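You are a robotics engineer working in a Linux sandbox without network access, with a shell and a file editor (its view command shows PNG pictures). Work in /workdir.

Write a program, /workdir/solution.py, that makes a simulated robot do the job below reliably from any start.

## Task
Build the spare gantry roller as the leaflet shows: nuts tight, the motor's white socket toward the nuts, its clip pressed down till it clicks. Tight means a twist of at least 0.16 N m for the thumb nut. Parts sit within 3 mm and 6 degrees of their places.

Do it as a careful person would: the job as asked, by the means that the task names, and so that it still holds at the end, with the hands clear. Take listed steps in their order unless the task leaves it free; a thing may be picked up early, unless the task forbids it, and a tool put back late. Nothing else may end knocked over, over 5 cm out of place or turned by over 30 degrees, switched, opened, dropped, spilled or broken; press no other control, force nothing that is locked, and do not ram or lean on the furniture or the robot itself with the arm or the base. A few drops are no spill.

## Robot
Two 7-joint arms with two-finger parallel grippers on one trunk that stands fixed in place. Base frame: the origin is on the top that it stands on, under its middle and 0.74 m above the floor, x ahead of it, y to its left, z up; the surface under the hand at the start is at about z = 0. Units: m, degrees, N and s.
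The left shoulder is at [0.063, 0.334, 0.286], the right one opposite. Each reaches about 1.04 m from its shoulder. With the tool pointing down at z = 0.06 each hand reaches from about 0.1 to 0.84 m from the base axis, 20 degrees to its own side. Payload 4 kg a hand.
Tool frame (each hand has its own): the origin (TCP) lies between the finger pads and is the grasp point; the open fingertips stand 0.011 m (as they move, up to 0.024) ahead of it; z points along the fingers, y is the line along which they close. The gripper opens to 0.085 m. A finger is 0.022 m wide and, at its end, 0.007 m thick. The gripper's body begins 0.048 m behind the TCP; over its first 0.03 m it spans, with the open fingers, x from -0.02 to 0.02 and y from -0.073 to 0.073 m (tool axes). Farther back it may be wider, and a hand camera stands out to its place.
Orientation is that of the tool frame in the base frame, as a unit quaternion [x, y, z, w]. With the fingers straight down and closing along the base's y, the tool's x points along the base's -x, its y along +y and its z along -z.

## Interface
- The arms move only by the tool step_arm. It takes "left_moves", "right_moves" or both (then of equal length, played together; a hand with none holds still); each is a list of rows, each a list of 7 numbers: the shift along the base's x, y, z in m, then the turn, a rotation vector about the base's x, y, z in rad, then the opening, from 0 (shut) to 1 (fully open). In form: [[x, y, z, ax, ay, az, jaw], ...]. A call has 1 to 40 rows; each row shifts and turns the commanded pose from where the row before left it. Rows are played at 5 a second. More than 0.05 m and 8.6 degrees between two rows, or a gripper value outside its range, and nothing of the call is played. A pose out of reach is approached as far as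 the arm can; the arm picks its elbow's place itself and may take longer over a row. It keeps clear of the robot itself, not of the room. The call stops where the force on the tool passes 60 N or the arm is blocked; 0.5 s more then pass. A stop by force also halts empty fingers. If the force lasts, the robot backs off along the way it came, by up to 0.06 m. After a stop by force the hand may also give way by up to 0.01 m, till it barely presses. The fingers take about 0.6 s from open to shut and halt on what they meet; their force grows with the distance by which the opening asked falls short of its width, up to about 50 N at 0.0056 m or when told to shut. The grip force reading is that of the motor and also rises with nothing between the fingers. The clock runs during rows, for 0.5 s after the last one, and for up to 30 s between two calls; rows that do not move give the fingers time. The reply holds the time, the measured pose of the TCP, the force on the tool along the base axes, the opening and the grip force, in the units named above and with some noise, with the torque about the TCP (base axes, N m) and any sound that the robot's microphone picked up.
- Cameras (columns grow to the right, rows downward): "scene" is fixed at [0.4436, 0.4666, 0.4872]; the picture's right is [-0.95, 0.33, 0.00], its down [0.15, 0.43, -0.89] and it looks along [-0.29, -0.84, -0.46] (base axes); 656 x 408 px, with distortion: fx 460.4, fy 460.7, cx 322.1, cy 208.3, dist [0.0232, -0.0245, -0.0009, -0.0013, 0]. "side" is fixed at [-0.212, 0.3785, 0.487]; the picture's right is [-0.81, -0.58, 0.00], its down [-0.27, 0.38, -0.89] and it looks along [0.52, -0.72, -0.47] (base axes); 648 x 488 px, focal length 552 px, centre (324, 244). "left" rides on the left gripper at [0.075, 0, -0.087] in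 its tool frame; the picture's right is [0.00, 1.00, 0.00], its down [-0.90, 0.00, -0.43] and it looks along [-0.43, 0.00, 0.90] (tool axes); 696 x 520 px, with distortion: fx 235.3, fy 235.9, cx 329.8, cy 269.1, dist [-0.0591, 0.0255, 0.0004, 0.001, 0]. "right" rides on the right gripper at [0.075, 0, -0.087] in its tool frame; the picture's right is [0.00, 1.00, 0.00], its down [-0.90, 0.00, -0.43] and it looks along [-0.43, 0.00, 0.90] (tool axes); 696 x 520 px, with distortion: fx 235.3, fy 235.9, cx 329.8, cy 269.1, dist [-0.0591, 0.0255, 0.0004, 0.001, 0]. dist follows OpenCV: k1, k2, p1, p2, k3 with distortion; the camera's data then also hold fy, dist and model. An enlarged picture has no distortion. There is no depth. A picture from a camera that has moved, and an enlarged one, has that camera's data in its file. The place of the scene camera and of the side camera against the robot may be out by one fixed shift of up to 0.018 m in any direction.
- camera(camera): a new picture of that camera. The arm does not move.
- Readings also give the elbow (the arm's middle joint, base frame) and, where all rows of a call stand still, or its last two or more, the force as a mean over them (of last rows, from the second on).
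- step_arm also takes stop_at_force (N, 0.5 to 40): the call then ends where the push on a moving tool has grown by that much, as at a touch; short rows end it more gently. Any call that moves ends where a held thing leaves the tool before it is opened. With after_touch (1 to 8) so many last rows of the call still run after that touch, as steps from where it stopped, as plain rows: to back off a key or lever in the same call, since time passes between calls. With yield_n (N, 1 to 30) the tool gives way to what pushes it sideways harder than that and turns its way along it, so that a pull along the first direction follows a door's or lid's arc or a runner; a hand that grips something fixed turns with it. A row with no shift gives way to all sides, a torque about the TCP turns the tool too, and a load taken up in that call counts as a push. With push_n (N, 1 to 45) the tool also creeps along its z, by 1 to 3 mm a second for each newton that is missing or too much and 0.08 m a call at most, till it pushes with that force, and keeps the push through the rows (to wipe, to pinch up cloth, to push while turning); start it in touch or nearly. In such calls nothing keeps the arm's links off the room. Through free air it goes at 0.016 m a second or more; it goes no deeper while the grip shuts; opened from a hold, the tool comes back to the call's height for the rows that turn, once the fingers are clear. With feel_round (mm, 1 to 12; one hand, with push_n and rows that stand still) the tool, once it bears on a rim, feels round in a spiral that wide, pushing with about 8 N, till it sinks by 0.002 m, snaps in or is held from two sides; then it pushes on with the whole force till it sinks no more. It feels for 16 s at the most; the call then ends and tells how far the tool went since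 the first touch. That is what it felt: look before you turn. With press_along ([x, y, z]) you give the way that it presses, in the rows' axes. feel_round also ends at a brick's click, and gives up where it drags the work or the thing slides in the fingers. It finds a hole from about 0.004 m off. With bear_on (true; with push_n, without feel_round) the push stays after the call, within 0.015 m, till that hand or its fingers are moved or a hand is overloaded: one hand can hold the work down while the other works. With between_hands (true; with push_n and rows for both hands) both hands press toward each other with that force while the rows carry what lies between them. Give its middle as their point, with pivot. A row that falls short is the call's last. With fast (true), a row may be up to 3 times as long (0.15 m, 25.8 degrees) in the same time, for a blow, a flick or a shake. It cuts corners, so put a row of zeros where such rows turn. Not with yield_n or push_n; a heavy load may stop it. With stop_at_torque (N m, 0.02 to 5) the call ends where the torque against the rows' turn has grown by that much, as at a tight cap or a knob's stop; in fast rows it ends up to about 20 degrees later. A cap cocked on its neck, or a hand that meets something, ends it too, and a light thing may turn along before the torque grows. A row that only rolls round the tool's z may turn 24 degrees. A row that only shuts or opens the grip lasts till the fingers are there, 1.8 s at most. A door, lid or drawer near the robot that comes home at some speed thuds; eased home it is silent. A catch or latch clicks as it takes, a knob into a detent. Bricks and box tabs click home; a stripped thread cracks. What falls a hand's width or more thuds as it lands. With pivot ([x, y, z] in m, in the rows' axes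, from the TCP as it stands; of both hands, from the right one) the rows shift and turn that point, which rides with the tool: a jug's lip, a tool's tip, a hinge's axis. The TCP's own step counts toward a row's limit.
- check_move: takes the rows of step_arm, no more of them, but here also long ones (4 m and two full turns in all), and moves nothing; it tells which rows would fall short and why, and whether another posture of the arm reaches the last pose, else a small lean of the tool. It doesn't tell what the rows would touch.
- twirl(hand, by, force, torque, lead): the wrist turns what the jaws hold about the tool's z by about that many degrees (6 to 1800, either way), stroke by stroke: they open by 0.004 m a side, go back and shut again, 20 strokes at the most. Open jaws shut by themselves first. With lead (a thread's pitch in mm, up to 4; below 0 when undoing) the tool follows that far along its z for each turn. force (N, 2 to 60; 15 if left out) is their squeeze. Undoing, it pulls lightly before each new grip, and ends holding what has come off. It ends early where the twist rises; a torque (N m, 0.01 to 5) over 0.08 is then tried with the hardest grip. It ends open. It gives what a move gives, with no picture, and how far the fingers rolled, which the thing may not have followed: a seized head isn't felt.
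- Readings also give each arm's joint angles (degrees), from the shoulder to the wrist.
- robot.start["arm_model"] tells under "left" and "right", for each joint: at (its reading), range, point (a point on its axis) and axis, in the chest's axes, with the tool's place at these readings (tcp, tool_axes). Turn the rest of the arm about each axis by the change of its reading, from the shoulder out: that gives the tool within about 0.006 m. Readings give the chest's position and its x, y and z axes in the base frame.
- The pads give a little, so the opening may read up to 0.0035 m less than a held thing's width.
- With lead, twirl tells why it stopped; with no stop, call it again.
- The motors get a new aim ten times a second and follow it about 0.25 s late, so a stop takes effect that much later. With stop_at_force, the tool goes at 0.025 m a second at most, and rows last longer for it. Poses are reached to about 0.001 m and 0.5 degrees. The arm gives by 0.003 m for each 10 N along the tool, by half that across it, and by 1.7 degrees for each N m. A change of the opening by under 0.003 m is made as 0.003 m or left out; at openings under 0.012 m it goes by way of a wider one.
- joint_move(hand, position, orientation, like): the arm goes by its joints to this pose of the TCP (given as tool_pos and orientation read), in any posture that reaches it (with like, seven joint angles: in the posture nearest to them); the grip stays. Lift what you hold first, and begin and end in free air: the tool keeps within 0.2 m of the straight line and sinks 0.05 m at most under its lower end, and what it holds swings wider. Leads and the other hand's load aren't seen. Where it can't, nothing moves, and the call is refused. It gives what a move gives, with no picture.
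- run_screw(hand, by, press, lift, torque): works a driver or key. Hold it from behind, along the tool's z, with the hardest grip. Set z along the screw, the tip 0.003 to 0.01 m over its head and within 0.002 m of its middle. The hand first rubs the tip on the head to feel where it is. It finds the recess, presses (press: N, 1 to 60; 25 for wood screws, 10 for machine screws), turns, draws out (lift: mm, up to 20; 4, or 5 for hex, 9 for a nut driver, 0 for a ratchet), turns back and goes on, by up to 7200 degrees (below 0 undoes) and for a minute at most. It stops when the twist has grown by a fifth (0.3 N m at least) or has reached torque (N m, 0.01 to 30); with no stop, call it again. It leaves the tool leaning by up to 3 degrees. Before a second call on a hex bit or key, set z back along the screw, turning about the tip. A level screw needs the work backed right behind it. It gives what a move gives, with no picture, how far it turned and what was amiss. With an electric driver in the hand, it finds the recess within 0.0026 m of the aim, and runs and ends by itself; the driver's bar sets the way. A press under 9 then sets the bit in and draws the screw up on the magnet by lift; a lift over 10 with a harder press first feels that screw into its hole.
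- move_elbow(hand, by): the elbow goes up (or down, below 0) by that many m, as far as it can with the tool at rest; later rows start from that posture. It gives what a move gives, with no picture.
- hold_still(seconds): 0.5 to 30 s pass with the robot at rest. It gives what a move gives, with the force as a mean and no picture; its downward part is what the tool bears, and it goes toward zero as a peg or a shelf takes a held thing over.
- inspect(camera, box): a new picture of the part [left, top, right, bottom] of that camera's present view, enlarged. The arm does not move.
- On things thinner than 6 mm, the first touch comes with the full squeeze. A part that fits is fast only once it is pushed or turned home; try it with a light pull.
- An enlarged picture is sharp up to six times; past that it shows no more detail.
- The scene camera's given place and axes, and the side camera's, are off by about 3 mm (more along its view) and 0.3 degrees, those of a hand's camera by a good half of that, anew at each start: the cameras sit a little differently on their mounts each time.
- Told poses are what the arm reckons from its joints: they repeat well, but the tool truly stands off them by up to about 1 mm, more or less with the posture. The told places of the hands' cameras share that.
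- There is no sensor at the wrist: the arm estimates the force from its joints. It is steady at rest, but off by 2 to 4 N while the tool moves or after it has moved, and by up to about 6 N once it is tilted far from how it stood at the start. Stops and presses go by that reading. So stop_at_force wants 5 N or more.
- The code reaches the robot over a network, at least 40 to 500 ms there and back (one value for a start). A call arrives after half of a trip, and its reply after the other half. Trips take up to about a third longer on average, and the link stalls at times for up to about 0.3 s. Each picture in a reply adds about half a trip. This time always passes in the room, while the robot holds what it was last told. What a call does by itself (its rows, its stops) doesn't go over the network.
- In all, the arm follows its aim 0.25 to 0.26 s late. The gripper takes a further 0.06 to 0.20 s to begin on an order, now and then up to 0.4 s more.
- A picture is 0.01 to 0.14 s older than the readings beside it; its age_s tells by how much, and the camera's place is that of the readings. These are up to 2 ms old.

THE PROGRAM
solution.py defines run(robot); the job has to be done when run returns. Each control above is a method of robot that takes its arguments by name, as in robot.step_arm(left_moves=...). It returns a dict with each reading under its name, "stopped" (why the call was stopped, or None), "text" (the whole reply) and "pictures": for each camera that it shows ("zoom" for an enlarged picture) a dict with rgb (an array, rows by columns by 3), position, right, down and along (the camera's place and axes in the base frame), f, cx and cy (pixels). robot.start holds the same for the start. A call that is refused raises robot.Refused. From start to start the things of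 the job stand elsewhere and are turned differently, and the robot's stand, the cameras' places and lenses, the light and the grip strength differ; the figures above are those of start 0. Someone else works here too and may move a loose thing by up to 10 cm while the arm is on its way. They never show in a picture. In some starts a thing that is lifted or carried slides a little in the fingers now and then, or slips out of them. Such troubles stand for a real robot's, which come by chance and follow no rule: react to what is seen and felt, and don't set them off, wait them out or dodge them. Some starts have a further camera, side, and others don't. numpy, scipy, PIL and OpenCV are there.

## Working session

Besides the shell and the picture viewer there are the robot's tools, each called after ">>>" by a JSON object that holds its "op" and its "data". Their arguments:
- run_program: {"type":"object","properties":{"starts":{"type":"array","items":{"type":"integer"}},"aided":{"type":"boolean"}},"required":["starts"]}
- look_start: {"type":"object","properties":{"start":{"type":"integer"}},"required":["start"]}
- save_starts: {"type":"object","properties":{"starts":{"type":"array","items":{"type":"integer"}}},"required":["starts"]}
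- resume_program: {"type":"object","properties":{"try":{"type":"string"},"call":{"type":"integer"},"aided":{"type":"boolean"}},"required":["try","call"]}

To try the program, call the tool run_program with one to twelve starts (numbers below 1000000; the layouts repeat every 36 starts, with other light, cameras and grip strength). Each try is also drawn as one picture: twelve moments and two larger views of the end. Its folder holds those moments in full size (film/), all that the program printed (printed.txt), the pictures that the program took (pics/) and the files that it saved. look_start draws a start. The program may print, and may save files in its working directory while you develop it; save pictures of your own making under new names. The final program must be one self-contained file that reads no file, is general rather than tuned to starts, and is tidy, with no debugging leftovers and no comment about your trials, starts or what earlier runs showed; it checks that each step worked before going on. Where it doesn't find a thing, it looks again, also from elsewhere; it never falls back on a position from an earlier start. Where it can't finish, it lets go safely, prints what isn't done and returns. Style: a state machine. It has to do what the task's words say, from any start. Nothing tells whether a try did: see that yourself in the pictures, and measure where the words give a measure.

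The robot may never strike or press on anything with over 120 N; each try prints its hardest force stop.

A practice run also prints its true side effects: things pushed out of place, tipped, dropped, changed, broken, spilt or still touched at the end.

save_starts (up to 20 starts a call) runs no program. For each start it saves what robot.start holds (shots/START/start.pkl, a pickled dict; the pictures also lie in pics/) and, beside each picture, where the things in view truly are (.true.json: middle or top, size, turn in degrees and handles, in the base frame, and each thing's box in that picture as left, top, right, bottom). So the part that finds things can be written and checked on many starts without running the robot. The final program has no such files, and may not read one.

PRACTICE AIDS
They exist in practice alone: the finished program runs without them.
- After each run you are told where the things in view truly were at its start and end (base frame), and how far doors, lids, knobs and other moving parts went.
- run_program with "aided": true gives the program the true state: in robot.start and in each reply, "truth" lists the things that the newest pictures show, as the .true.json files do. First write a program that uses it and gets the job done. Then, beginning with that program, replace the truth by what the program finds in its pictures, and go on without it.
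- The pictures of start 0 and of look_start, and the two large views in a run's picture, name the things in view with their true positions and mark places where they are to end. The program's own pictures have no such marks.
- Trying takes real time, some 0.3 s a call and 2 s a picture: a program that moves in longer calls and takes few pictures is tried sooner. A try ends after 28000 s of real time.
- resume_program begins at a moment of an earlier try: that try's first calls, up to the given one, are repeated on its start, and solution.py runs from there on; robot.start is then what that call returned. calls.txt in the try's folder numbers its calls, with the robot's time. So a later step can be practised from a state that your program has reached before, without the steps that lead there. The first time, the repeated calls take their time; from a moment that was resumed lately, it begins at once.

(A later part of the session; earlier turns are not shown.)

```bash
cd /workdir; cat src/g_grips.py; cat dev/mc.py; cat dev/why.py
```

```text
# ---------------------------------------------------------------- grips and the leaflet's steps

@dataclass(eq=False)
class Grip:
    pose: np.ndarray    # the tool in the part's frame
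    width: float
    opening: float      # the gap on the way in and out
    pitch: float
    cost: float
    drop: float         # how far over its seat a ring is let go, where the fingers reach below it


def grip(width, tips, yaw=0, pitch=0, cost=0.0, spare=12, drop=0):
    """The fingertips' middle is at tips (mm); the tool leans by pitch about the closing line."""
    pose = turn("z", yaw) @ shift(*np.array(tips) * MM) @ turn("y", pitch) @ POINT_DOWN @ shift(z=-fingertip(width * MM))
    return Grip(pose, width * MM, (width + spare) * MM, pitch, cost, drop * MM)


def leaning_grips(width, lowest, yaws=(0,), pitches=(0, 15, 30, 45), spare=12):
    """Grips that bring the fingers' lowest corner down to one height, close to the part's axis."""
    grips = []
    for yaw, pitch in itertools.product(yaws, sorted({*pitches, *(-pitch for pitch in pitches)})):
        sine, cosine = np.sin(pitch * DEG), np.cos(pitch * DEG)
        x = np.sign(pitch) * (np.interp(abs(pitch), (15, 45), (5, 1.5)) - 11 * abs(cosine))
        grips.append(grip(width, (x, 0, lowest + np.sign(cosine) * 11 * abs(sine)), yaw, pitch, spare=spare))
    return grips


def edge_grips(width, lowest):
    """Grips with the fingers' edges and little room to spare, for a part that lies close to something."""
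    return [grip(width, (x, 0, lowest), cost=12, spare=7) for x in (7, -7)]


def rolled_ring_grips(radius, half_height):
    """Grips at 45 degrees for a ring that lies on its side."""
    x = min(radius - 9.3, 4)
    z = x - half_height + 0.5
    return [grip(2 * radius, (-side * x, 0, z), 0, side * 45, 10, drop=max(9.5 - half_height - z, 0)) for side in (1, -1)]


GRIPS = {
    SPACER: leaning_grips(16, -3.3) + edge_grips(16, -3.3) + rolled_ring_grips(8, 3.5),
    IDLER: leaning_grips(18, -4.5) + edge_grips(18, -4.5) + rolled_ring_grips(9, 6),
    WHEEL: leaning_grips(34, -5.5) + edge_grips(34, -3) + rolled_ring_grips(17, 7),
    NUT: [grip(28, (0, 0, 3))] + leaning_grips(28, -5, pitches=(15, 30, 45)) + edge_grips(28, 0)
    + leaning_grips(28, 7, pitches=(135,)),
    PLATE: leaning_grips(8, 2, (0, 180), spare=16),
    MOTOR: [grip(42, (0, 0, 21 if abs(pitch) < 90 else 27), yaw, pitch, spare=20)
            for yaw in (0, 180) for pitch in range(-135, 136, 15)]
    + [grip(42, (np.sign(pitch) * 10, 0, 20), yaw, pitch, 5, 24) for yaw in (90, 270) for pitch in (45, -45)],
    CLIP: [grip(49.3, (0, 0, 38), 0, 0, spare=14)]
    + [grip(49.3, (-side * depth, 0, z), 0, side * pitch, spare=14) for side in (1, -1)
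       for pitch, depth, z in ((45, 0, 38), (65, 3, 36), (90, 6, 36), (115, 3, 40), (135, 0, 44))],
}


def seats(places, height):
    return [shift(x * MM, y * MM, height * MM) for x, y in places]


STEPS = [
    (IDLER, seats(PINS, 37)),
    (SPACER, seats(BOLTS, 21)),
    (WHEEL, seats(BOLTS, 33)),
    (SPACER, seats(BOLTS, 45)),
    (PLATE, seats([(0, 0)], PLATE_TOP)),
    (NUT, seats(BOLTS, PLATE_TOP + 9)),
    (MOTOR, seats([(SEAT_X, 0)], PLATE_TOP)),
    (CLIP, seats([(SEAT_X, 0)], PLATE_TOP)),
]


def twins(shape, pose):
    """The poses in which the part looks and works just the same."""
    if shape in ROUND and is_upright(pose):
        return [pose @ turn("z", yaw) for yaw in range(0, 360, 15)]
    turned = [pose, pose @ turn("z", 180)] if shape in (*ROUND, CLIP) else [pose]
    return turned + [twin @ ON_HEAD for twin in turned if shape in (WHEEL, IDLER, SPACER)]


def lowest_point(shape, pose):
    return min(solid.corners[:, 2].min() for solid in shape.placed(pose))


def lean_of(tool):
    return np.arccos(np.clip(-tool[2, 2], -1, 1)) / DEG


@dataclass
class Plan:
    part: Part
    hand: Hand
    grip: Grip
    pick: Reach
    place: Reach
    cost: float
    to_seat: bool


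class Tactics:
    """Works out which hand takes a part in which grip, so that it can also be set down.

    One of these serves for one decision, since it remembers what it has worked out.
    """

    def __init__(self, planner, hand_costs):
        self.room, self.planner, self.hand_costs = planner.room, planner, hand_costs
        self.known_tools, self.known_reaches = {}, {}

    def tools(self, part, pose, hold, rise, slanting):
        """(cost, tool, hover) for each way that the fingers can get at the part in this pose."""
        clearance = self.room.gauge(part)
        balls = np.vstack([gripper(round(gap / MM))[1][::2] for gap in (hold.opening, hold.width)] + [WRIST_BALLS])
        found = []
        for tool in (twin @ hold.pose for twin in twins(part.shape, pose)):
            if lean_of(tool) < STEEPEST:
                hovers = [(0, shift(z=rise) @ tool)] + [(2, tool @ shift(z=-rise))] * bool(slanting and lean_of(tool) > 8)
                cost, hover = min(((extra + self.planner.hand_cost(clearance, tool, hover, balls), hover)
                                   for extra, hover in hovers), key=lambda option: option[0])
                cost += sum(15 for failed in part.tried if (abs(step_between(failed, tool)) < leeway(15, 15, 12, 25)).all())
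                found.append((cost, tool, hover))
        return [option for option in found if np.isfinite(option[0])]

    def reaches(self, hand, part, pose, hold, picking):
        """The ways in which a hand can take the part from a pose, or bring it there."""
        on_jig = norm((pose - self.room.jig)[:2, 3]) < 0.09
        key = (part, pose.tobytes(), hold, picking)
        if key not in self.known_tools:
            top = max([BOLT_TIP * MM] + [solid.corners[:, 2].max() for solid in self.room.seated_things()])
            if on_jig and not picking:
                pose = shift(z=hold.drop) @ pose
            rise = top + 0.02 - lowest_point(part.shape, pose) if on_jig else 0.075
            self.known_tools[key] = self.tools(part, pose, hold, rise, not on_jig)
        if (hand, key) not in self.known_reaches:
            found = [self.planner.reach(hand, self.room.gauge(part), tool, hover, cost) for cost, tool, hover in self.known_tools[key]]
            self.known_reaches[hand, key] = [reach for reach in found if reach]
            if part.shape is NUT and on_jig:
                for reach in self.known_reaches[hand, key]:
                    reach.cost += max(abs(reach.joints[6]) - 50, 0) / 6
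        return self.known_reaches[hand, key]

    def transfer(self, part, start, goal, grips, to_seat):
        """The cheapest plan that takes the part from start (None: it is in the hand) to goal, or None."""
        ranked = []
        for hold in grips:
            leans = [min(lean_of(twin @ hold.pose) for twin in twins(part.shape, pose)) for pose in (start, goal) if pose is not None]
            if max(leans) < STEEPEST:
                ranked += [(hold.cost + 0.15 * sum(leans) + cost, hand, hold) for hand, cost in self.hand_costs.items()]
        best, bound = None, np.inf
        for base, hand, hold in sorted(ranked, key=lambda option: option[0]):
            if base > bound:
                break
            picks = [Reach(hand.pose, hand.pose, hand.joints, 0)] if start is None else self.reaches(hand, part, start, hold, True)
            for pick, place in itertools.product(picks, self.reaches(hand, part, goal, hold, False) if picks else ()):
                moving = 0.6 * travel_time(hand.joints, pick.joints) + 0.6 * travel_time(pick.joints, place.joints)
                cost = base + pick.cost + place.cost + moving
                if best is None or cost < best.cost:
                    best, bound = Plan(part, hand, hold, pick, place, cost, to_seat), cost - min(place.cost, 10) - 3
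        return best

    def direct(self, part, start, seat):
        """A nut goes to its bolt only in the upright grip, in which it can be turned."""
        return self.transfer(part, start, seat, GRIPS[part.shape][:1 if part.shape is NUT else None], True)

    def free_spots(self, part):
        """A few bare places on the bench that both arms reach with ease, near the jig and near the part."""
        cells = carry(self.room.jig, grid((-0.12, -0.4), (0.18, 0.45), 0.02)).reshape(-1, 3)
        free = self.room.gauge(part, cap=0.1)(cells[:, None] + (0, 0, 0.008), np.zeros(1))
        costs = norm(cells - part.pose[:3, 3]) + norm(cells - self.room.jig[:3, 3]) - 12 * free
        for hand in self.planner.hands:
            costs += 6 * np.maximum(0, abs(norm((cells - hand.arm.shoulder)[:, :2]) - 0.47) - 0.19)
        costs[free < norm(part.shape.rims[:, :2]).max() + 0.01] = np.inf
        spots = []
        while len(spots) < 3 and np.isfinite(costs.min()):
            spots.append(cells[costs.argmin()])
            costs[norm(cells - spots[-1]) < 0.12] = np.inf
        return spots

    def detour(self, part, start, seat, grips):
        """A plan that puts the part down where it is easier to take to its seat, or None."""
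        shape, stations = part.shape, []
        rests = RESTS[shape] + [rest for rest in FALLEN[shape] if part.pose[2, 2] < -0.5 < rest[2, 2]]
        for spot, rest in itertools.product(self.free_spots(part), rests):
            for yaw in headings(shape, rest, 45):
                pose = shift(*spot) @ turn("z", yaw) @ rest
                onward = self.direct(part, pose, seat)
                stations.append((onward.cost if onward else 80 if rest[2, 2] > part.pose[2, 2] + 0.5 else 120, pose))
        plans = []
        for cost, pose in sorted(stations, key=lambda station: station[0]):
            plan = self.transfer(part, start, pose, grips, False)
            if plan:
                plan.cost += cost + 15
                plans.append(plan)
            if len(plans) == 4:
                break
        return min(plans, key=lambda plan: plan.cost, default=None)

    def choose(self, parts, seat):
        """The plan for the first of the parts that is easy to take, else the best there is, or None."""
        plans = []
        for part in parts:
            plans += filter(None, [self.direct(part, part.pose, seat)])
            if plans and plans[-1].cost - plans[-1].place.cost < 12:
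                break
        if min((plan.cost for plan in plans), default=np.inf) > 55:
            plans += filter(None, (self.detour(part, part.pose, seat, GRIPS[part.shape]) for part in parts[:3]))
        return min(plans, key=lambda plan: plan.cost, default=None)
"""offline planning of whole jobs on true layouts with parts moved at random: python dev/mc.py SEED STARTS.."""
from lib import *
import os
class Fake:
    class Refused(Exception): pass
    def __init__(s,n): s.start=start(n); s.log=[]
    def joint_move(s,hand,position,orientation,like):
        s.log.append(hand[0]); return {'stopped':None,'text':'',hand+'_tool_pos':position,hand+'_orientation':orientation,hand+'_joint angles':like}
    def step_arm(s,**k):
        h=s.job.hands['right_moves' in k]; P=h.order; q=h.joints[None]; s.log.append('s')
        for row in k[h.name+'_moves']: P=nudged(P,np.array(row[:6])); q=h.arm.solve(q,P)[0]
        n=h.name; return {'stopped':None,'text':'',n+'_tool_pos':P[:3,3],n+'_orientation':Rotation.from_matrix(P[:3,:3]).as_quat(),n+'_joint angles':q[0],n+'_finger_gap':row[6]*FULL_GAP}
    def hold_still(s,**k): return {'stopped':None,'text':''}
NAMES={'spacer':SPACER,'grooved wheel':WHEEL,'thumb nut':NUT,'belt idler':IDLER,'motor plate':PLATE,'stepper motor':MOTOR}
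def setup(n,rng,move=0.15):
    f=Fake(n); j=f.job=Job(f); room=j.room; c=f'/tmp/room{n}.pkl'
    if not os.path.exists(c):
        j.orient(); pickle.dump((room.jig,[s.corners for s in room.furniture],[s.corners for s in room.walls]),open(c,'wb'))
    room.jig,a,b=pickle.load(open(c,'rb')); room.furniture=[Solid(x) for x in a]; room.walls=[Solid(x) for x in b]
    room.jig=shift(round(room.jig[0,3]/.05-.6)*.05+.03,round(room.jig[1,3]/.05+.6)*.05-.03)
    pts=[raised(grid((-.04,-.165),(.05,-.11),.004)[...,:2].reshape(-1,2),z) for z in (.002,.008,.014,.02)]+[raised(grid((-.05,-.39),(0.0,-.34),.004)[...,:2].reshape(-1,2),z) for z in (.002,.01,.02,.03,.036)]
    room.clutter=cKDTree(carry(room.jig,np.vstack(pts)))
    for t in things(n):
        sh=NAMES[t['name']]; rest=RESTS[sh][int(sh is MOTOR and (t['centre'][2]<.03 or rng.random()<.1))]
        room.parts.append(Part(sh,shift(*t['centre'][:2])@turn('z',t['yaw']+90 if sh is PLATE else rng.uniform(0,360))@rest))
    def free(p): return room.gauge(p)(outline_balls(p.shape,p.pose)[None,:,:3],np.zeros(1))[0]>.006
    clip=Part(CLIP,np.eye(4)); room.parts.append(clip)
    while True:
        clip.pose=room.jig@shift(rng.uniform(-.2,.22),rng.uniform(-.5,-.12))@turn('z',rng.uniform(0,360))@RESTS[CLIP][0]
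        if free(clip) and room.gauge(clip)(clip.pose[None,None,:3,3],np.zeros(1))[0]>.025: break
    keep=np.ones(len(room.clutter.data),bool)
    for p in room.parts: keep&=distance_to(p.solids(),room.clutter.data,.04)>.025
    keep[0]=True
    room.clutter=cKDTree(room.clutter.data[keep])
    for p in room.parts:
        if rng.random()<move:
            old=p.pose
            for _ in range(20):
                p.pose=shift(*rng.uniform(-.07,.07,2))@old
                if free(p): break
            else: p.pose=old
    return j
def play(j):
    out=[]
    while j.todo and len(out)<40:
        t=time.time()
        try: j.choose()
        except Trouble as e:
            g=j.room.ghosts[-1]; out.append('\nNOWAY %s %s\n'%(g.shape.name,xyy(g.pose))); g.pose=j.seat; g.seated=True; j.room.parts.append(g); j.todo.pop(0); j.last_seen=None; continue
        p=j.plan; j.planner.working=p.hand; p.hand.calibrated=True; n=len(j.link.robot.log)
        try:
            p.hand.set_gap(p.grip.opening)
            j.planner.travel(p.hand,p.pick,later=[p.place.joints]); p.hand.move((shift(z=0.015)@p.hand.order,.02))
            j.link.readings[p.hand.name+'_finger_gap']=p.grip.width; j.in_hand=inverse(p.grip.pose)
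            j.bring()
            if p.part.shape is NUT and p.to_seat:
                a,b=j.nut_range(); out.append('rng%d'%(b-a)+'!!!'*(b-a<70))
            p.hand.move((shift(z=0.02)@p.hand.order,.02))
        except Trouble as e: out.append('\nTROUBLE %s %s %s\n'%(e,p.part.shape.name,xyy(p.part.pose))); p.part.tried.append(p.pick.tool); continue
        if p.cost>45 or not p.to_seat or time.time()-t>15: out.append('%s/%s/p%d/c%.0f%s/%.0fs'%(p.part.shape.name,p.hand.name[0],p.grip.pitch,p.cost,'' if p.to_seat else '/ASIDE',time.time()-t))
        p.part.pose=p.place.tool@inverse(p.grip.pose); p.part.tried.clear()
        if p.to_seat: j.todo.pop(0); p.part.seated=True
    return ' '.join(out)
if __name__=='__main__':
    for n in map(int,sys.argv[2:]):
        j=setup(n,np.random.default_rng(int(sys.argv[1])*100+n)); t=time.time(); s=play(j); print(n,xyy(j.room.jig)[:2],s,'[%.0fs]'%(time.time()-t),flush=True)
from mc import *
from map import draw
def why(seed,n,name,xy):
    j=setup(n,np.random.default_rng(seed*100+n)); sh={s.name:s for s in STOCK}[name]
    p=min((q for q in j.room.parts if q.shape is sh),key=lambda q:norm(q.pose[:2,3]*1e3-xy))
    while j.todo[0][0] is not sh:
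        q=j.loose(j.todo[0][0])[0]; q.pose=j.seat; q.seated=True; j.todo.pop(0)
    T=Tactics(j.planner,{h:0 for h in j.hands}); out=[]
    for g in GRIPS[sh]:
        tl=T.tools(p,p.pose,g,0.075,True); a=[len(T.reaches(h,p,p.pose,g,True)) for h in j.hands]; b=[len(T.reaches(h,p,j.seat,g,False)) for h in j.hands]
        if tl: out.append('p%d:%d%s%s'%(g.pitch,len(tl),a,b))
    near=sorted((round(1e3*distance_to(q.solids(),p.pose[None,:3,3],.1)[0]),q.shape.name) for q in j.room.parts if q is not p)[:2]
    print(n,name,xyy(p.pose),near,'clutter %.0f jig %.0f tall %.0f'%(1e3*j.room.clutter.query(p.pose[:3,3])[0],1e3*distance_to(JIG.placed(j.room.jig),p.pose[None,:3,3],.2)[0],1e3*distance_to(j.room.tall_things()+j.room.walls,p.pose[None,:3,3],.3)[0]),' '.join(out).replace(', ',','))
    return j,p
if __name__=='__main__':
    import re
    txt=open(sys.argv[2]).read().replace('\n',' ')
    for part in re.split(r's\] ?',txt):
        if part.strip():
            n=int(part.split()[0])
            for m in re.finditer(r'NOWAY (\w+) \[([-\d.]+), ([-\d.]+)',part): why(int(sys.argv[1]),n,m[1],np.array([float(m[2]),float(m[3])]))
```

```bash
cd /workdir; cat src/i_job.py
```

```text
# ---------------------------------------------------------------- the job

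PATIENCE = 12       # setbacks with one part before the job is given up
NUT_TWIST = 0.25    # N m that must be felt; tight is 0.16
NUT_TRAVEL = 6.9 * MM
NUT_LEAD = 1.25 * MM / 360
NUT_GAP = 0.035     # of the fingers between two strokes


class Job:
    """The state machine. Each state is a method that returns the next one."""

    def __init__(self, robot):
        self.link = Link(robot)
        self.hands = [Hand(name, self.link) for name in HANDS]
        self.room = Room()
        self.planner = Planner(self.room, self.hands)
        self.lookout = Lookout(self.planner)
        self.todo = [(shape, seat) for shape, places in STEPS for seat in places]
        self.surveyed, self.setbacks = False, 0
        self.plan = None
        self.in_hand = None     # the held part's pose in the tool's frame
        self.goal = None        # the pose in which it is to be let go
        self.turned = 0         # degrees that the present nut has gone down its bolt
        self.last_seen = None   # where a part was before it went missing
        self.unfinished = None  # the state that goes on with a part that is on the jig already

    def work(self, state):
        while state:
            try:
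                state = state()
            except Trouble as trouble:
                print(f"{state.__name__}: {trouble}")
                self.setbacks += 1
                state = self.recover if self.setbacks <= PATIENCE else self.give_up

    # -- what the states need to know

    @property
    def hand(self):
        return self.planner.working

    @property
    def seat(self):
        return self.room.jig @ self.todo[0][1]

    def wanted(self, shape):
        return sum(each is shape for each, _ in self.todo)

    def loose(self, shape):
        parts = [part for part in self.room.parts if part.shape is shape and not part.seated]
        return sorted(parts, key=lambda part: -part.score)[:self.wanted(shape)]

    def missing(self, least_score=0.0):
        return [shape for shape in STOCK if sum(part.score > least_score for part in self.loose(shape)) < self.wanted(shape)]

    def holding(self):
        hand = self.hand
        return (self.in_hand is not None and hand.gap > hand.jaw * FULL_GAP + 0.5 * MM
                and abs(hand.gap - self.plan.grip.width) < 4 * MM)

    def lose(self, part):
        self.room.parts = [other for other in self.room.parts if other is not part]
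        self.last_seen, self.unfinished = part.pose[:3, 3], None

    def doubt(self, part):
        self.room.ghosts.append(part)
        self.lose(part)

    def entry(self):
        """How far over its goal the held part first has to fit."""
        shape = self.plan.part.shape
        if not self.plan.to_seat:
            return 0.005
        if shape in (MOTOR, CLIP):
            return 0.0092 if shape is MOTOR else 0.048
        return (PIN_TIP if shape is IDLER else BOLT_TIP) * MM - lowest_point(shape, self.goal)

    def withdraw(self, reach, rise=0.0):
        """Takes the hand straight back as far as the reach's hover, or higher."""
        hand, way = self.hand, reach.hover[:3, 3] - reach.tool[:3, 3]
        share = (reach.hover[2, 3] - hand.order[2, 3]) / way[2]
        if share > 0:
            hover = shift(*share * way) @ hand.order
            hand.move((shift(*0.08 * share * way) @ hand.order, 0.003), (hover, 0.02), (shift(z=rise) @ hover, 0.025))

    # -- finding

    def orient(self):
        """Finds the jig, the leaflet and the walls before an arm comes down."""
        room = self.room
        near = [hand.first_view for hand in self.hands]
        fixed = [View(picture) for name, picture in self.link.robot.start["pictures"].items() if name not in HANDS]
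        room.jig = find_jig(near + fixed)
        for step in ((-0.06, 0.1, 0.05), (0, -0.2, 0), (-0.08, 0.1, 0.05)):
            if room.jig is None:
                for hand in self.hands[::1 if step[1] > 0 else -1]:
                    hand.move((shift(*step) @ hand.order, 0.025))
                near = [hand.picture() for hand in self.hands]
                room.jig = find_jig(near)
        if room.jig is None:
            return self.give_up
        for view, hand in zip(near, self.hands):
            learn_bench(view, room.jig)
            hand.first_view.bench = view.bench
        room.furniture = [find_leaflet(near, room.jig), NEXT_WORKPLACE.moved(room.jig)]
        for view in near:
            view.blockers += room.furniture
        room.walls = find_walls(near, room.jig)
        return self.survey

    def survey(self):
        """Lists the parts on the bench and maps what else stands there."""
        cells = self.lookout.bench_cells(0.03)
        weights = np.exp(-((carry(inverse(self.room.jig), cells)[:, :2] / (0.4, 0.6)) ** 2).sum(1))
        for station in range(7):
            if station < 3 or self.missing():
                self.lookout.look_around(cells, weights, STOCK, fallen=station > 4)
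        self.room.clutter = map_clutter(self.lookout.overviews, self.room)
        self.surveyed = True
        return self.choose

    def seek(self):
        """Looks for a missing part: first around where it was, then farther and farther off."""
        cells = self.lookout.bench_cells(0.02)
        middle = self.room.jig[:3, 3] if self.last_seen is None else self.last_seen
        spread = norm((cells - middle)[:, :2])
        weights = np.exp(-(spread / 0.12) ** 2) + 0.02 * np.exp(-spread / 0.3)
        shape, self.last_seen = self.todo[0][0], None
        shapes = [each for each in STOCK if each is shape or each in self.missing()]
        for station in range(7):
            self.lookout.look_around(cells, weights, shapes, 0.25 if station < 2 else 0.33, fallen=True)
            if shape not in self.missing(0.62 - 0.05 * station):
                return self.choose
        raise Trouble(f"a {shape.name} is not to be seen")

    # -- fetching

    def choose(self):
        if not self.todo:
            return self.finish
        self.plan = None
        parts = self.loose(self.todo[0][0])
        if not parts or self.last_seen is not None:
            return self.seek
        parts.sort(key=lambda part: norm(part.pose[:3, 3] - self.hand.pose[:3, 3]) + len(part.tried))
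        tactics = Tactics(self.planner, {hand: self.planner.change_cost(hand) for hand in self.hands})
        self.plan = tactics.choose(parts, self.seat)
        if self.plan is None:
            self.doubt(parts[0])
            raise Trouble(f"no way to take a {parts[0].shape.name}")
        return self.approach

    def approach(self):
        plan, part = self.plan, self.plan.part
        self.lookout.take_up(plan.hand, plan.grip.opening)
        part.tried.append(plan.pick.tool)
        self.planner.travel(plan.hand, plan.pick, later=[plan.place.joints])
        found = self.lookout.locate(plan.hand, part)
        if found.score < 0.5:
            self.doubt(part)
            raise Trouble(f"the {part.shape.name} is not where it was")
        change, correction = step_between(part.pose, found.pose), found.pose @ inverse(part.pose)
        part.pose = found.pose
        if (abs(change) > leeway(6, 6, 6, 8)).any():
            part.tried.pop()
            self.setbacks += 0.5
            return self.choose if self.setbacks <= PATIENCE else self.give_up
        plan.pick.tool, plan.pick.hover = correction @ plan.pick.tool, correction @ plan.pick.hover
        return self.pick

    def pick(self):
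        plan, hand = self.plan, self.hand
        tool, hover = plan.pick.tool, plan.pick.hover
        try:
            if hand.feel((shift(*0.7 * (hover - tool)[:3, 3]) @ tool, 0.005), (tool, 0.005), force=8):
                if hand.pose[2, 3] - tool[2, 3] > 0.004:
                    raise Trouble("the fingers met something")
                rise = 0.002 + fingertip(plan.grip.width) - fingertip(plan.grip.opening)
                hand.move((shift(z=hand.pose[2, 3] + rise - hand.order[2, 3]) @ hand.order, 0.003))
            self.in_hand = inverse(plan.grip.pose)
            hand.set_gap(0)
            if not self.holding():
                self.in_hand = None
                hand.set_gap(plan.grip.opening)
                self.lose(plan.part)
                raise Trouble(f"the fingers did not get the {plan.part.shape.name}")
        finally:
            self.withdraw(plan.pick, 0.015)
        return self.bring

    def bring(self):
        plan, hand, place = self.plan, self.hand, self.plan.place
        plan.part.tried.append(place.tool)
        sides = (SWEEP, -SWEEP) if plan.part.shape is NUT and plan.to_seat else ()
        later = [hand.arm.rolled(place.joints, place.tool, np.linspace(0, side, 8))[-1] for side in sides]
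        self.planner.travel(hand, place, plan.part, self.in_hand, later)
        return self.aim

    # -- seating

    def aim(self):
        """Measures the part in the fingers and its seat with one camera from one place."""
        plan, hand, shape = self.plan, self.hand, self.plan.part.shape
        held = self.lookout.in_fingers(hand, shape, self.in_hand)
        if held.support > 0.35:
            self.in_hand = held.pose
        self.goal = plan.place.tool @ inverse(plan.grip.pose)
        if plan.to_seat:
            jig = self.lookout.jig_from(hand, shape.placed(hand.pose @ self.in_hand))
            mouth = np.r_[self.goal[:2, 3], BOLT_TIP * MM]
            offset = carry(jig @ inverse(self.room.jig), mouth) - mouth
            self.goal = nudged(self.goal, np.r_[offset, 0, 0, spin_to(self.room.jig, jig) * DEG])
        return self.insert

    def insert(self):
        plan, hand, shape = self.plan, self.hand, self.plan.part.shape
        tool, entry = self.goal @ inverse(self.in_hand), self.entry()
        height = hand.order[2, 3] - tool[2, 3]
        legs = [(max(height - 0.004, entry + 0.008), 5), (entry + 0.002, 5), (entry - 0.003, 2)]
        legs += [(0.003, 5)] * bool(entry > 0.008) + [(-0.001, 2)]
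        hand.feel(*((shift(z=rise) @ tool, pace * MM) for rise, pace in legs))
        if plan.to_seat and shape is NUT:
            return self.start_nut
        allowed = {PLATE: 0.0025, MOTOR: 0.0025, CLIP: 0.005}.get(shape, max(entry - 0.006, 0.0025))
        if plan.to_seat and hand.pose[2, 3] - tool[2, 3] > allowed:
            hand.play(hand.still(3), push_n=8, feel_round=3, press_along=[0, 0, -1])
        if hand.pose[2, 3] - tool[2, 3] > (allowed if plan.to_seat else 0.006):
            raise Trouble(f"the {shape.name} does not go down")
        return self.release

    def start_nut(self):
        """Turns the held nut about its bolt, with a light push, until it is on the thread."""
        hand = self.hand
        miss = (hand.pose @ self.in_hand)[2, 3] - NUT_TRAVEL - self.goal[2, 3]
        if abs(miss) > 0.003:
            raise Trouble("the nut is not on the bolt's tip")
        self.goal = self.plan.part.pose = shift(z=miss) @ self.goal
        onward = self.nut_range()[1]
        pushed = inverse(self.goal) @ shift(z=-1.2 * MM) @ hand.order
        hand.move(*((self.goal @ turn("z", -angle) @ pushed, 0.005) for angle in range(0, onward + 1, 8)))
        self.in_hand, self.turned, self.unfinished = None, onward, self.revisit
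        hand.set_gap(NUT_GAP)
        return self.run_down

    def nut_rise(self):
        return max(NUT_TRAVEL - self.turned * NUT_LEAD, 0)

    def nut_range(self):
        lowest = shift(z=max(self.nut_rise() - 2 * SWEEP * NUT_LEAD, 0)) @ self.plan.place.tool
        return self.planner.roll_range(self.hand, self.plan.part, lowest, NUT_GAP)

    def stroke(self, gap, most, steps):
        """Takes a new grip on the nut and turns it on, the last of the way in these steps.

        Tells whether the fingers rode over its lobes, as they do once it stands fast, and the greatest twist.
        """
        hand = self.hand
        back, onward = self.nut_range()
        angle = min(onward - back, most)
        if angle <= sum(steps):
            raise Trouble("no room to turn the nut")
        middle = shift(z=self.nut_rise()) @ self.goal @ self.plan.grip.pose
        start = middle @ turn("z", onward - angle)
        hand.check(hand.play(hand.roll(onward - angle - spin_to(middle, hand.order))
                             + hand.rows(despun(hand.order, start), start, 0.005)))
        rows = hand.jaws(gap) + hand.rows(start, shift(z=-angle * NUT_LEAD) @ start, 0.005)
        gaps, twists = [], []
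        for step in (angle - sum(steps), *steps):
            hand.check(hand.play(rows + hand.roll(step)))
            rows, self.turned = [], self.turned + step
            gaps.append(hand.gap)
            twists.append(hand.reading("wrist_torque")[2])
        hand.set_gap(NUT_GAP)
        if abs(gaps[-1] - self.plan.grip.width) > 1.8 * MM:
            raise Trouble("the fingers lost the nut")
        return np.ptp(gaps) > 0.45 * MM, max(twists)

    def run_down(self):
        """Spins the nut down in a light grip, which slips before it can do harm."""
        share = self.turned * NUT_LEAD / NUT_TRAVEL
        if share > 1.3:
            raise Trouble("the nut does not come down")
        fast, _ = self.stroke(0.0255, 2 * SWEEP, (12, 12) if share > 0.75 else ())
        return self.tighten if fast else self.run_down

    def tighten(self):
        """Turns the nut in a firm grip, and if need be in the hardest, until it withstands the twist."""
        for gap in (0.0235, 0, 0):
            fast, twist = self.stroke(gap, 48, (6,) * 7)
            if not fast:
                return self.run_down
            if twist > NUT_TWIST:
                self.withdraw(self.plan.place, 0.02)
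                return self.verify
        raise Trouble("the nut does not come tight")

    def revisit(self):
        """Backs off a nut that is on its bolt, sees how far down it is, and comes to it again."""
        plan, hand = self.plan, self.hand
        hand.set_gap(NUT_GAP)
        self.withdraw(plan.place, 0.02)
        self.planner.travel(hand, plan.place)
        rise = self.lookout.on_bolt(hand, plan.part, self.goal)
        if rise is None:
            self.lose(plan.part)
            raise Trouble("the nut is off its bolt")
        self.turned = (NUT_TRAVEL - np.clip(rise, 0, NUT_TRAVEL)) / NUT_LEAD
        tool = shift(z=self.nut_rise()) @ self.goal @ plan.grip.pose
        if hand.feel((shift(z=0.02) @ tool, 0.005), (tool, 0.003)):
            raise Trouble("the fingers met something")
        return self.run_down

    def release(self):
        plan, hand = self.plan, self.hand
        self.in_hand, plan.part.pose = None, self.goal
        if plan.to_seat:
            self.unfinished = self.press if plan.part.shape is CLIP else self.verify
        hand.set_gap(plan.grip.opening)
        self.withdraw(plan.place, 0.02)
        if plan.to_seat:
            return self.unfinished
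        plan.part.tried.clear()
        self.setbacks += 1
        return self.choose if self.setbacks <= PATIENCE else self.give_up

    def press(self):
        """Presses on the clip with the shut fingertips, harder and harder, until it is heard to click."""
        top = shift(*self.goal[:3, 3]) @ shift(z=CLIP_TOP * MM + fingertip(0))
        tools = [top @ turn("z", yaw) @ POINT_DOWN for yaw in range(0, 360, 30)]
        hand, reach = self.planner.quickest([(self.planner.change_cost(hand), hand, tool) for tool in tools for hand in self.hands], 0.04)
        self.lookout.take_up(hand, 0)
        self.planner.travel(hand, reach)
        try:
            hand.feel((reach.tool, 0.003))
            for force in (15, 25, 35, 45):
                if not self.link.clicked and hand.pose[2, 3] - reach.tool[2, 3] < 0.007:
                    hand.play(hand.still(8), push_n=force)
        finally:
            self.withdraw(reach, 0.02)
        hand.set_gap(FULL_GAP)
        return self.verify

    def verify(self):
        part = self.plan.part
        if not self.lookout.on_seat(self.hand, part, self.seat):
            if part.shape is not NUT:
                self.lose(part)
            raise Trouble(f"the {part.shape.name} is not on its seat")
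        if part.shape is CLIP and not self.link.clicked:
            raise Trouble("the clip has not clicked")
        part.pose, part.seated = self.seat, True
        self.todo.pop(0)
        self.setbacks, self.unfinished, self.link.clicked = 0, None, False
        return self.choose

    # -- setbacks and endings

    def recover(self):
        """Gets the hand clear, and goes on from what it still holds."""
        plan, hand = self.plan, self.hand
        if not self.surveyed:
            return self.orient if self.room.jig is None else self.survey
        if self.in_hand is None:
            return self.unfinished or self.choose
        at_seat = plan.to_seat and norm((hand.pose @ self.in_hand - self.seat)[:2, 3]) < 0.01
        if not self.holding():
            plan.part.pose, self.in_hand = hand.pose @ self.in_hand, None
            self.withdraw(plan.place if at_seat else plan.pick, 0.02)
            hand.set_gap(plan.grip.opening)
            if at_seat:
                return self.verify
            self.lose(plan.part)
            return self.seek
        if norm((hand.pose - plan.place.tool)[:2, 3]) < 0.03:
            self.withdraw(plan.place)
        tactics = Tactics(self.planner, {hand: 0})
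        onward = tactics.transfer(plan.part, None, self.seat, [plan.grip], True) if plan.to_seat else None
        if onward is None or self.setbacks % 4 > 2:
            onward = tactics.detour(plan.part, None, self.seat, [plan.grip]) or onward
        self.plan = onward or plan
        return self.bring

    def finish(self):
        with contextlib.suppress(Trouble):
            self.hand.move((shift(z=0.05) @ self.hand.order, 0.02))
        print("The gantry roller is built.")

    def give_up(self):
        """Lowers whatever is held until it rests, lets go, and tells what is left to do."""
        hand = self.hand
        with contextlib.suppress(Trouble):
            if self.holding():
                start = hand.order
                hand.feel((shift(z=-lowest_point(self.plan.part.shape, start @ self.in_hand)) @ start, 0.005))
                hand.set_gap(self.plan.grip.opening)
                hand.move((start, 0.02))
        print("Not done:", ", ".join(shape.name for shape, _ in self.todo))


def run(robot):
    job = Job(robot)
    job.work(job.orient)
```

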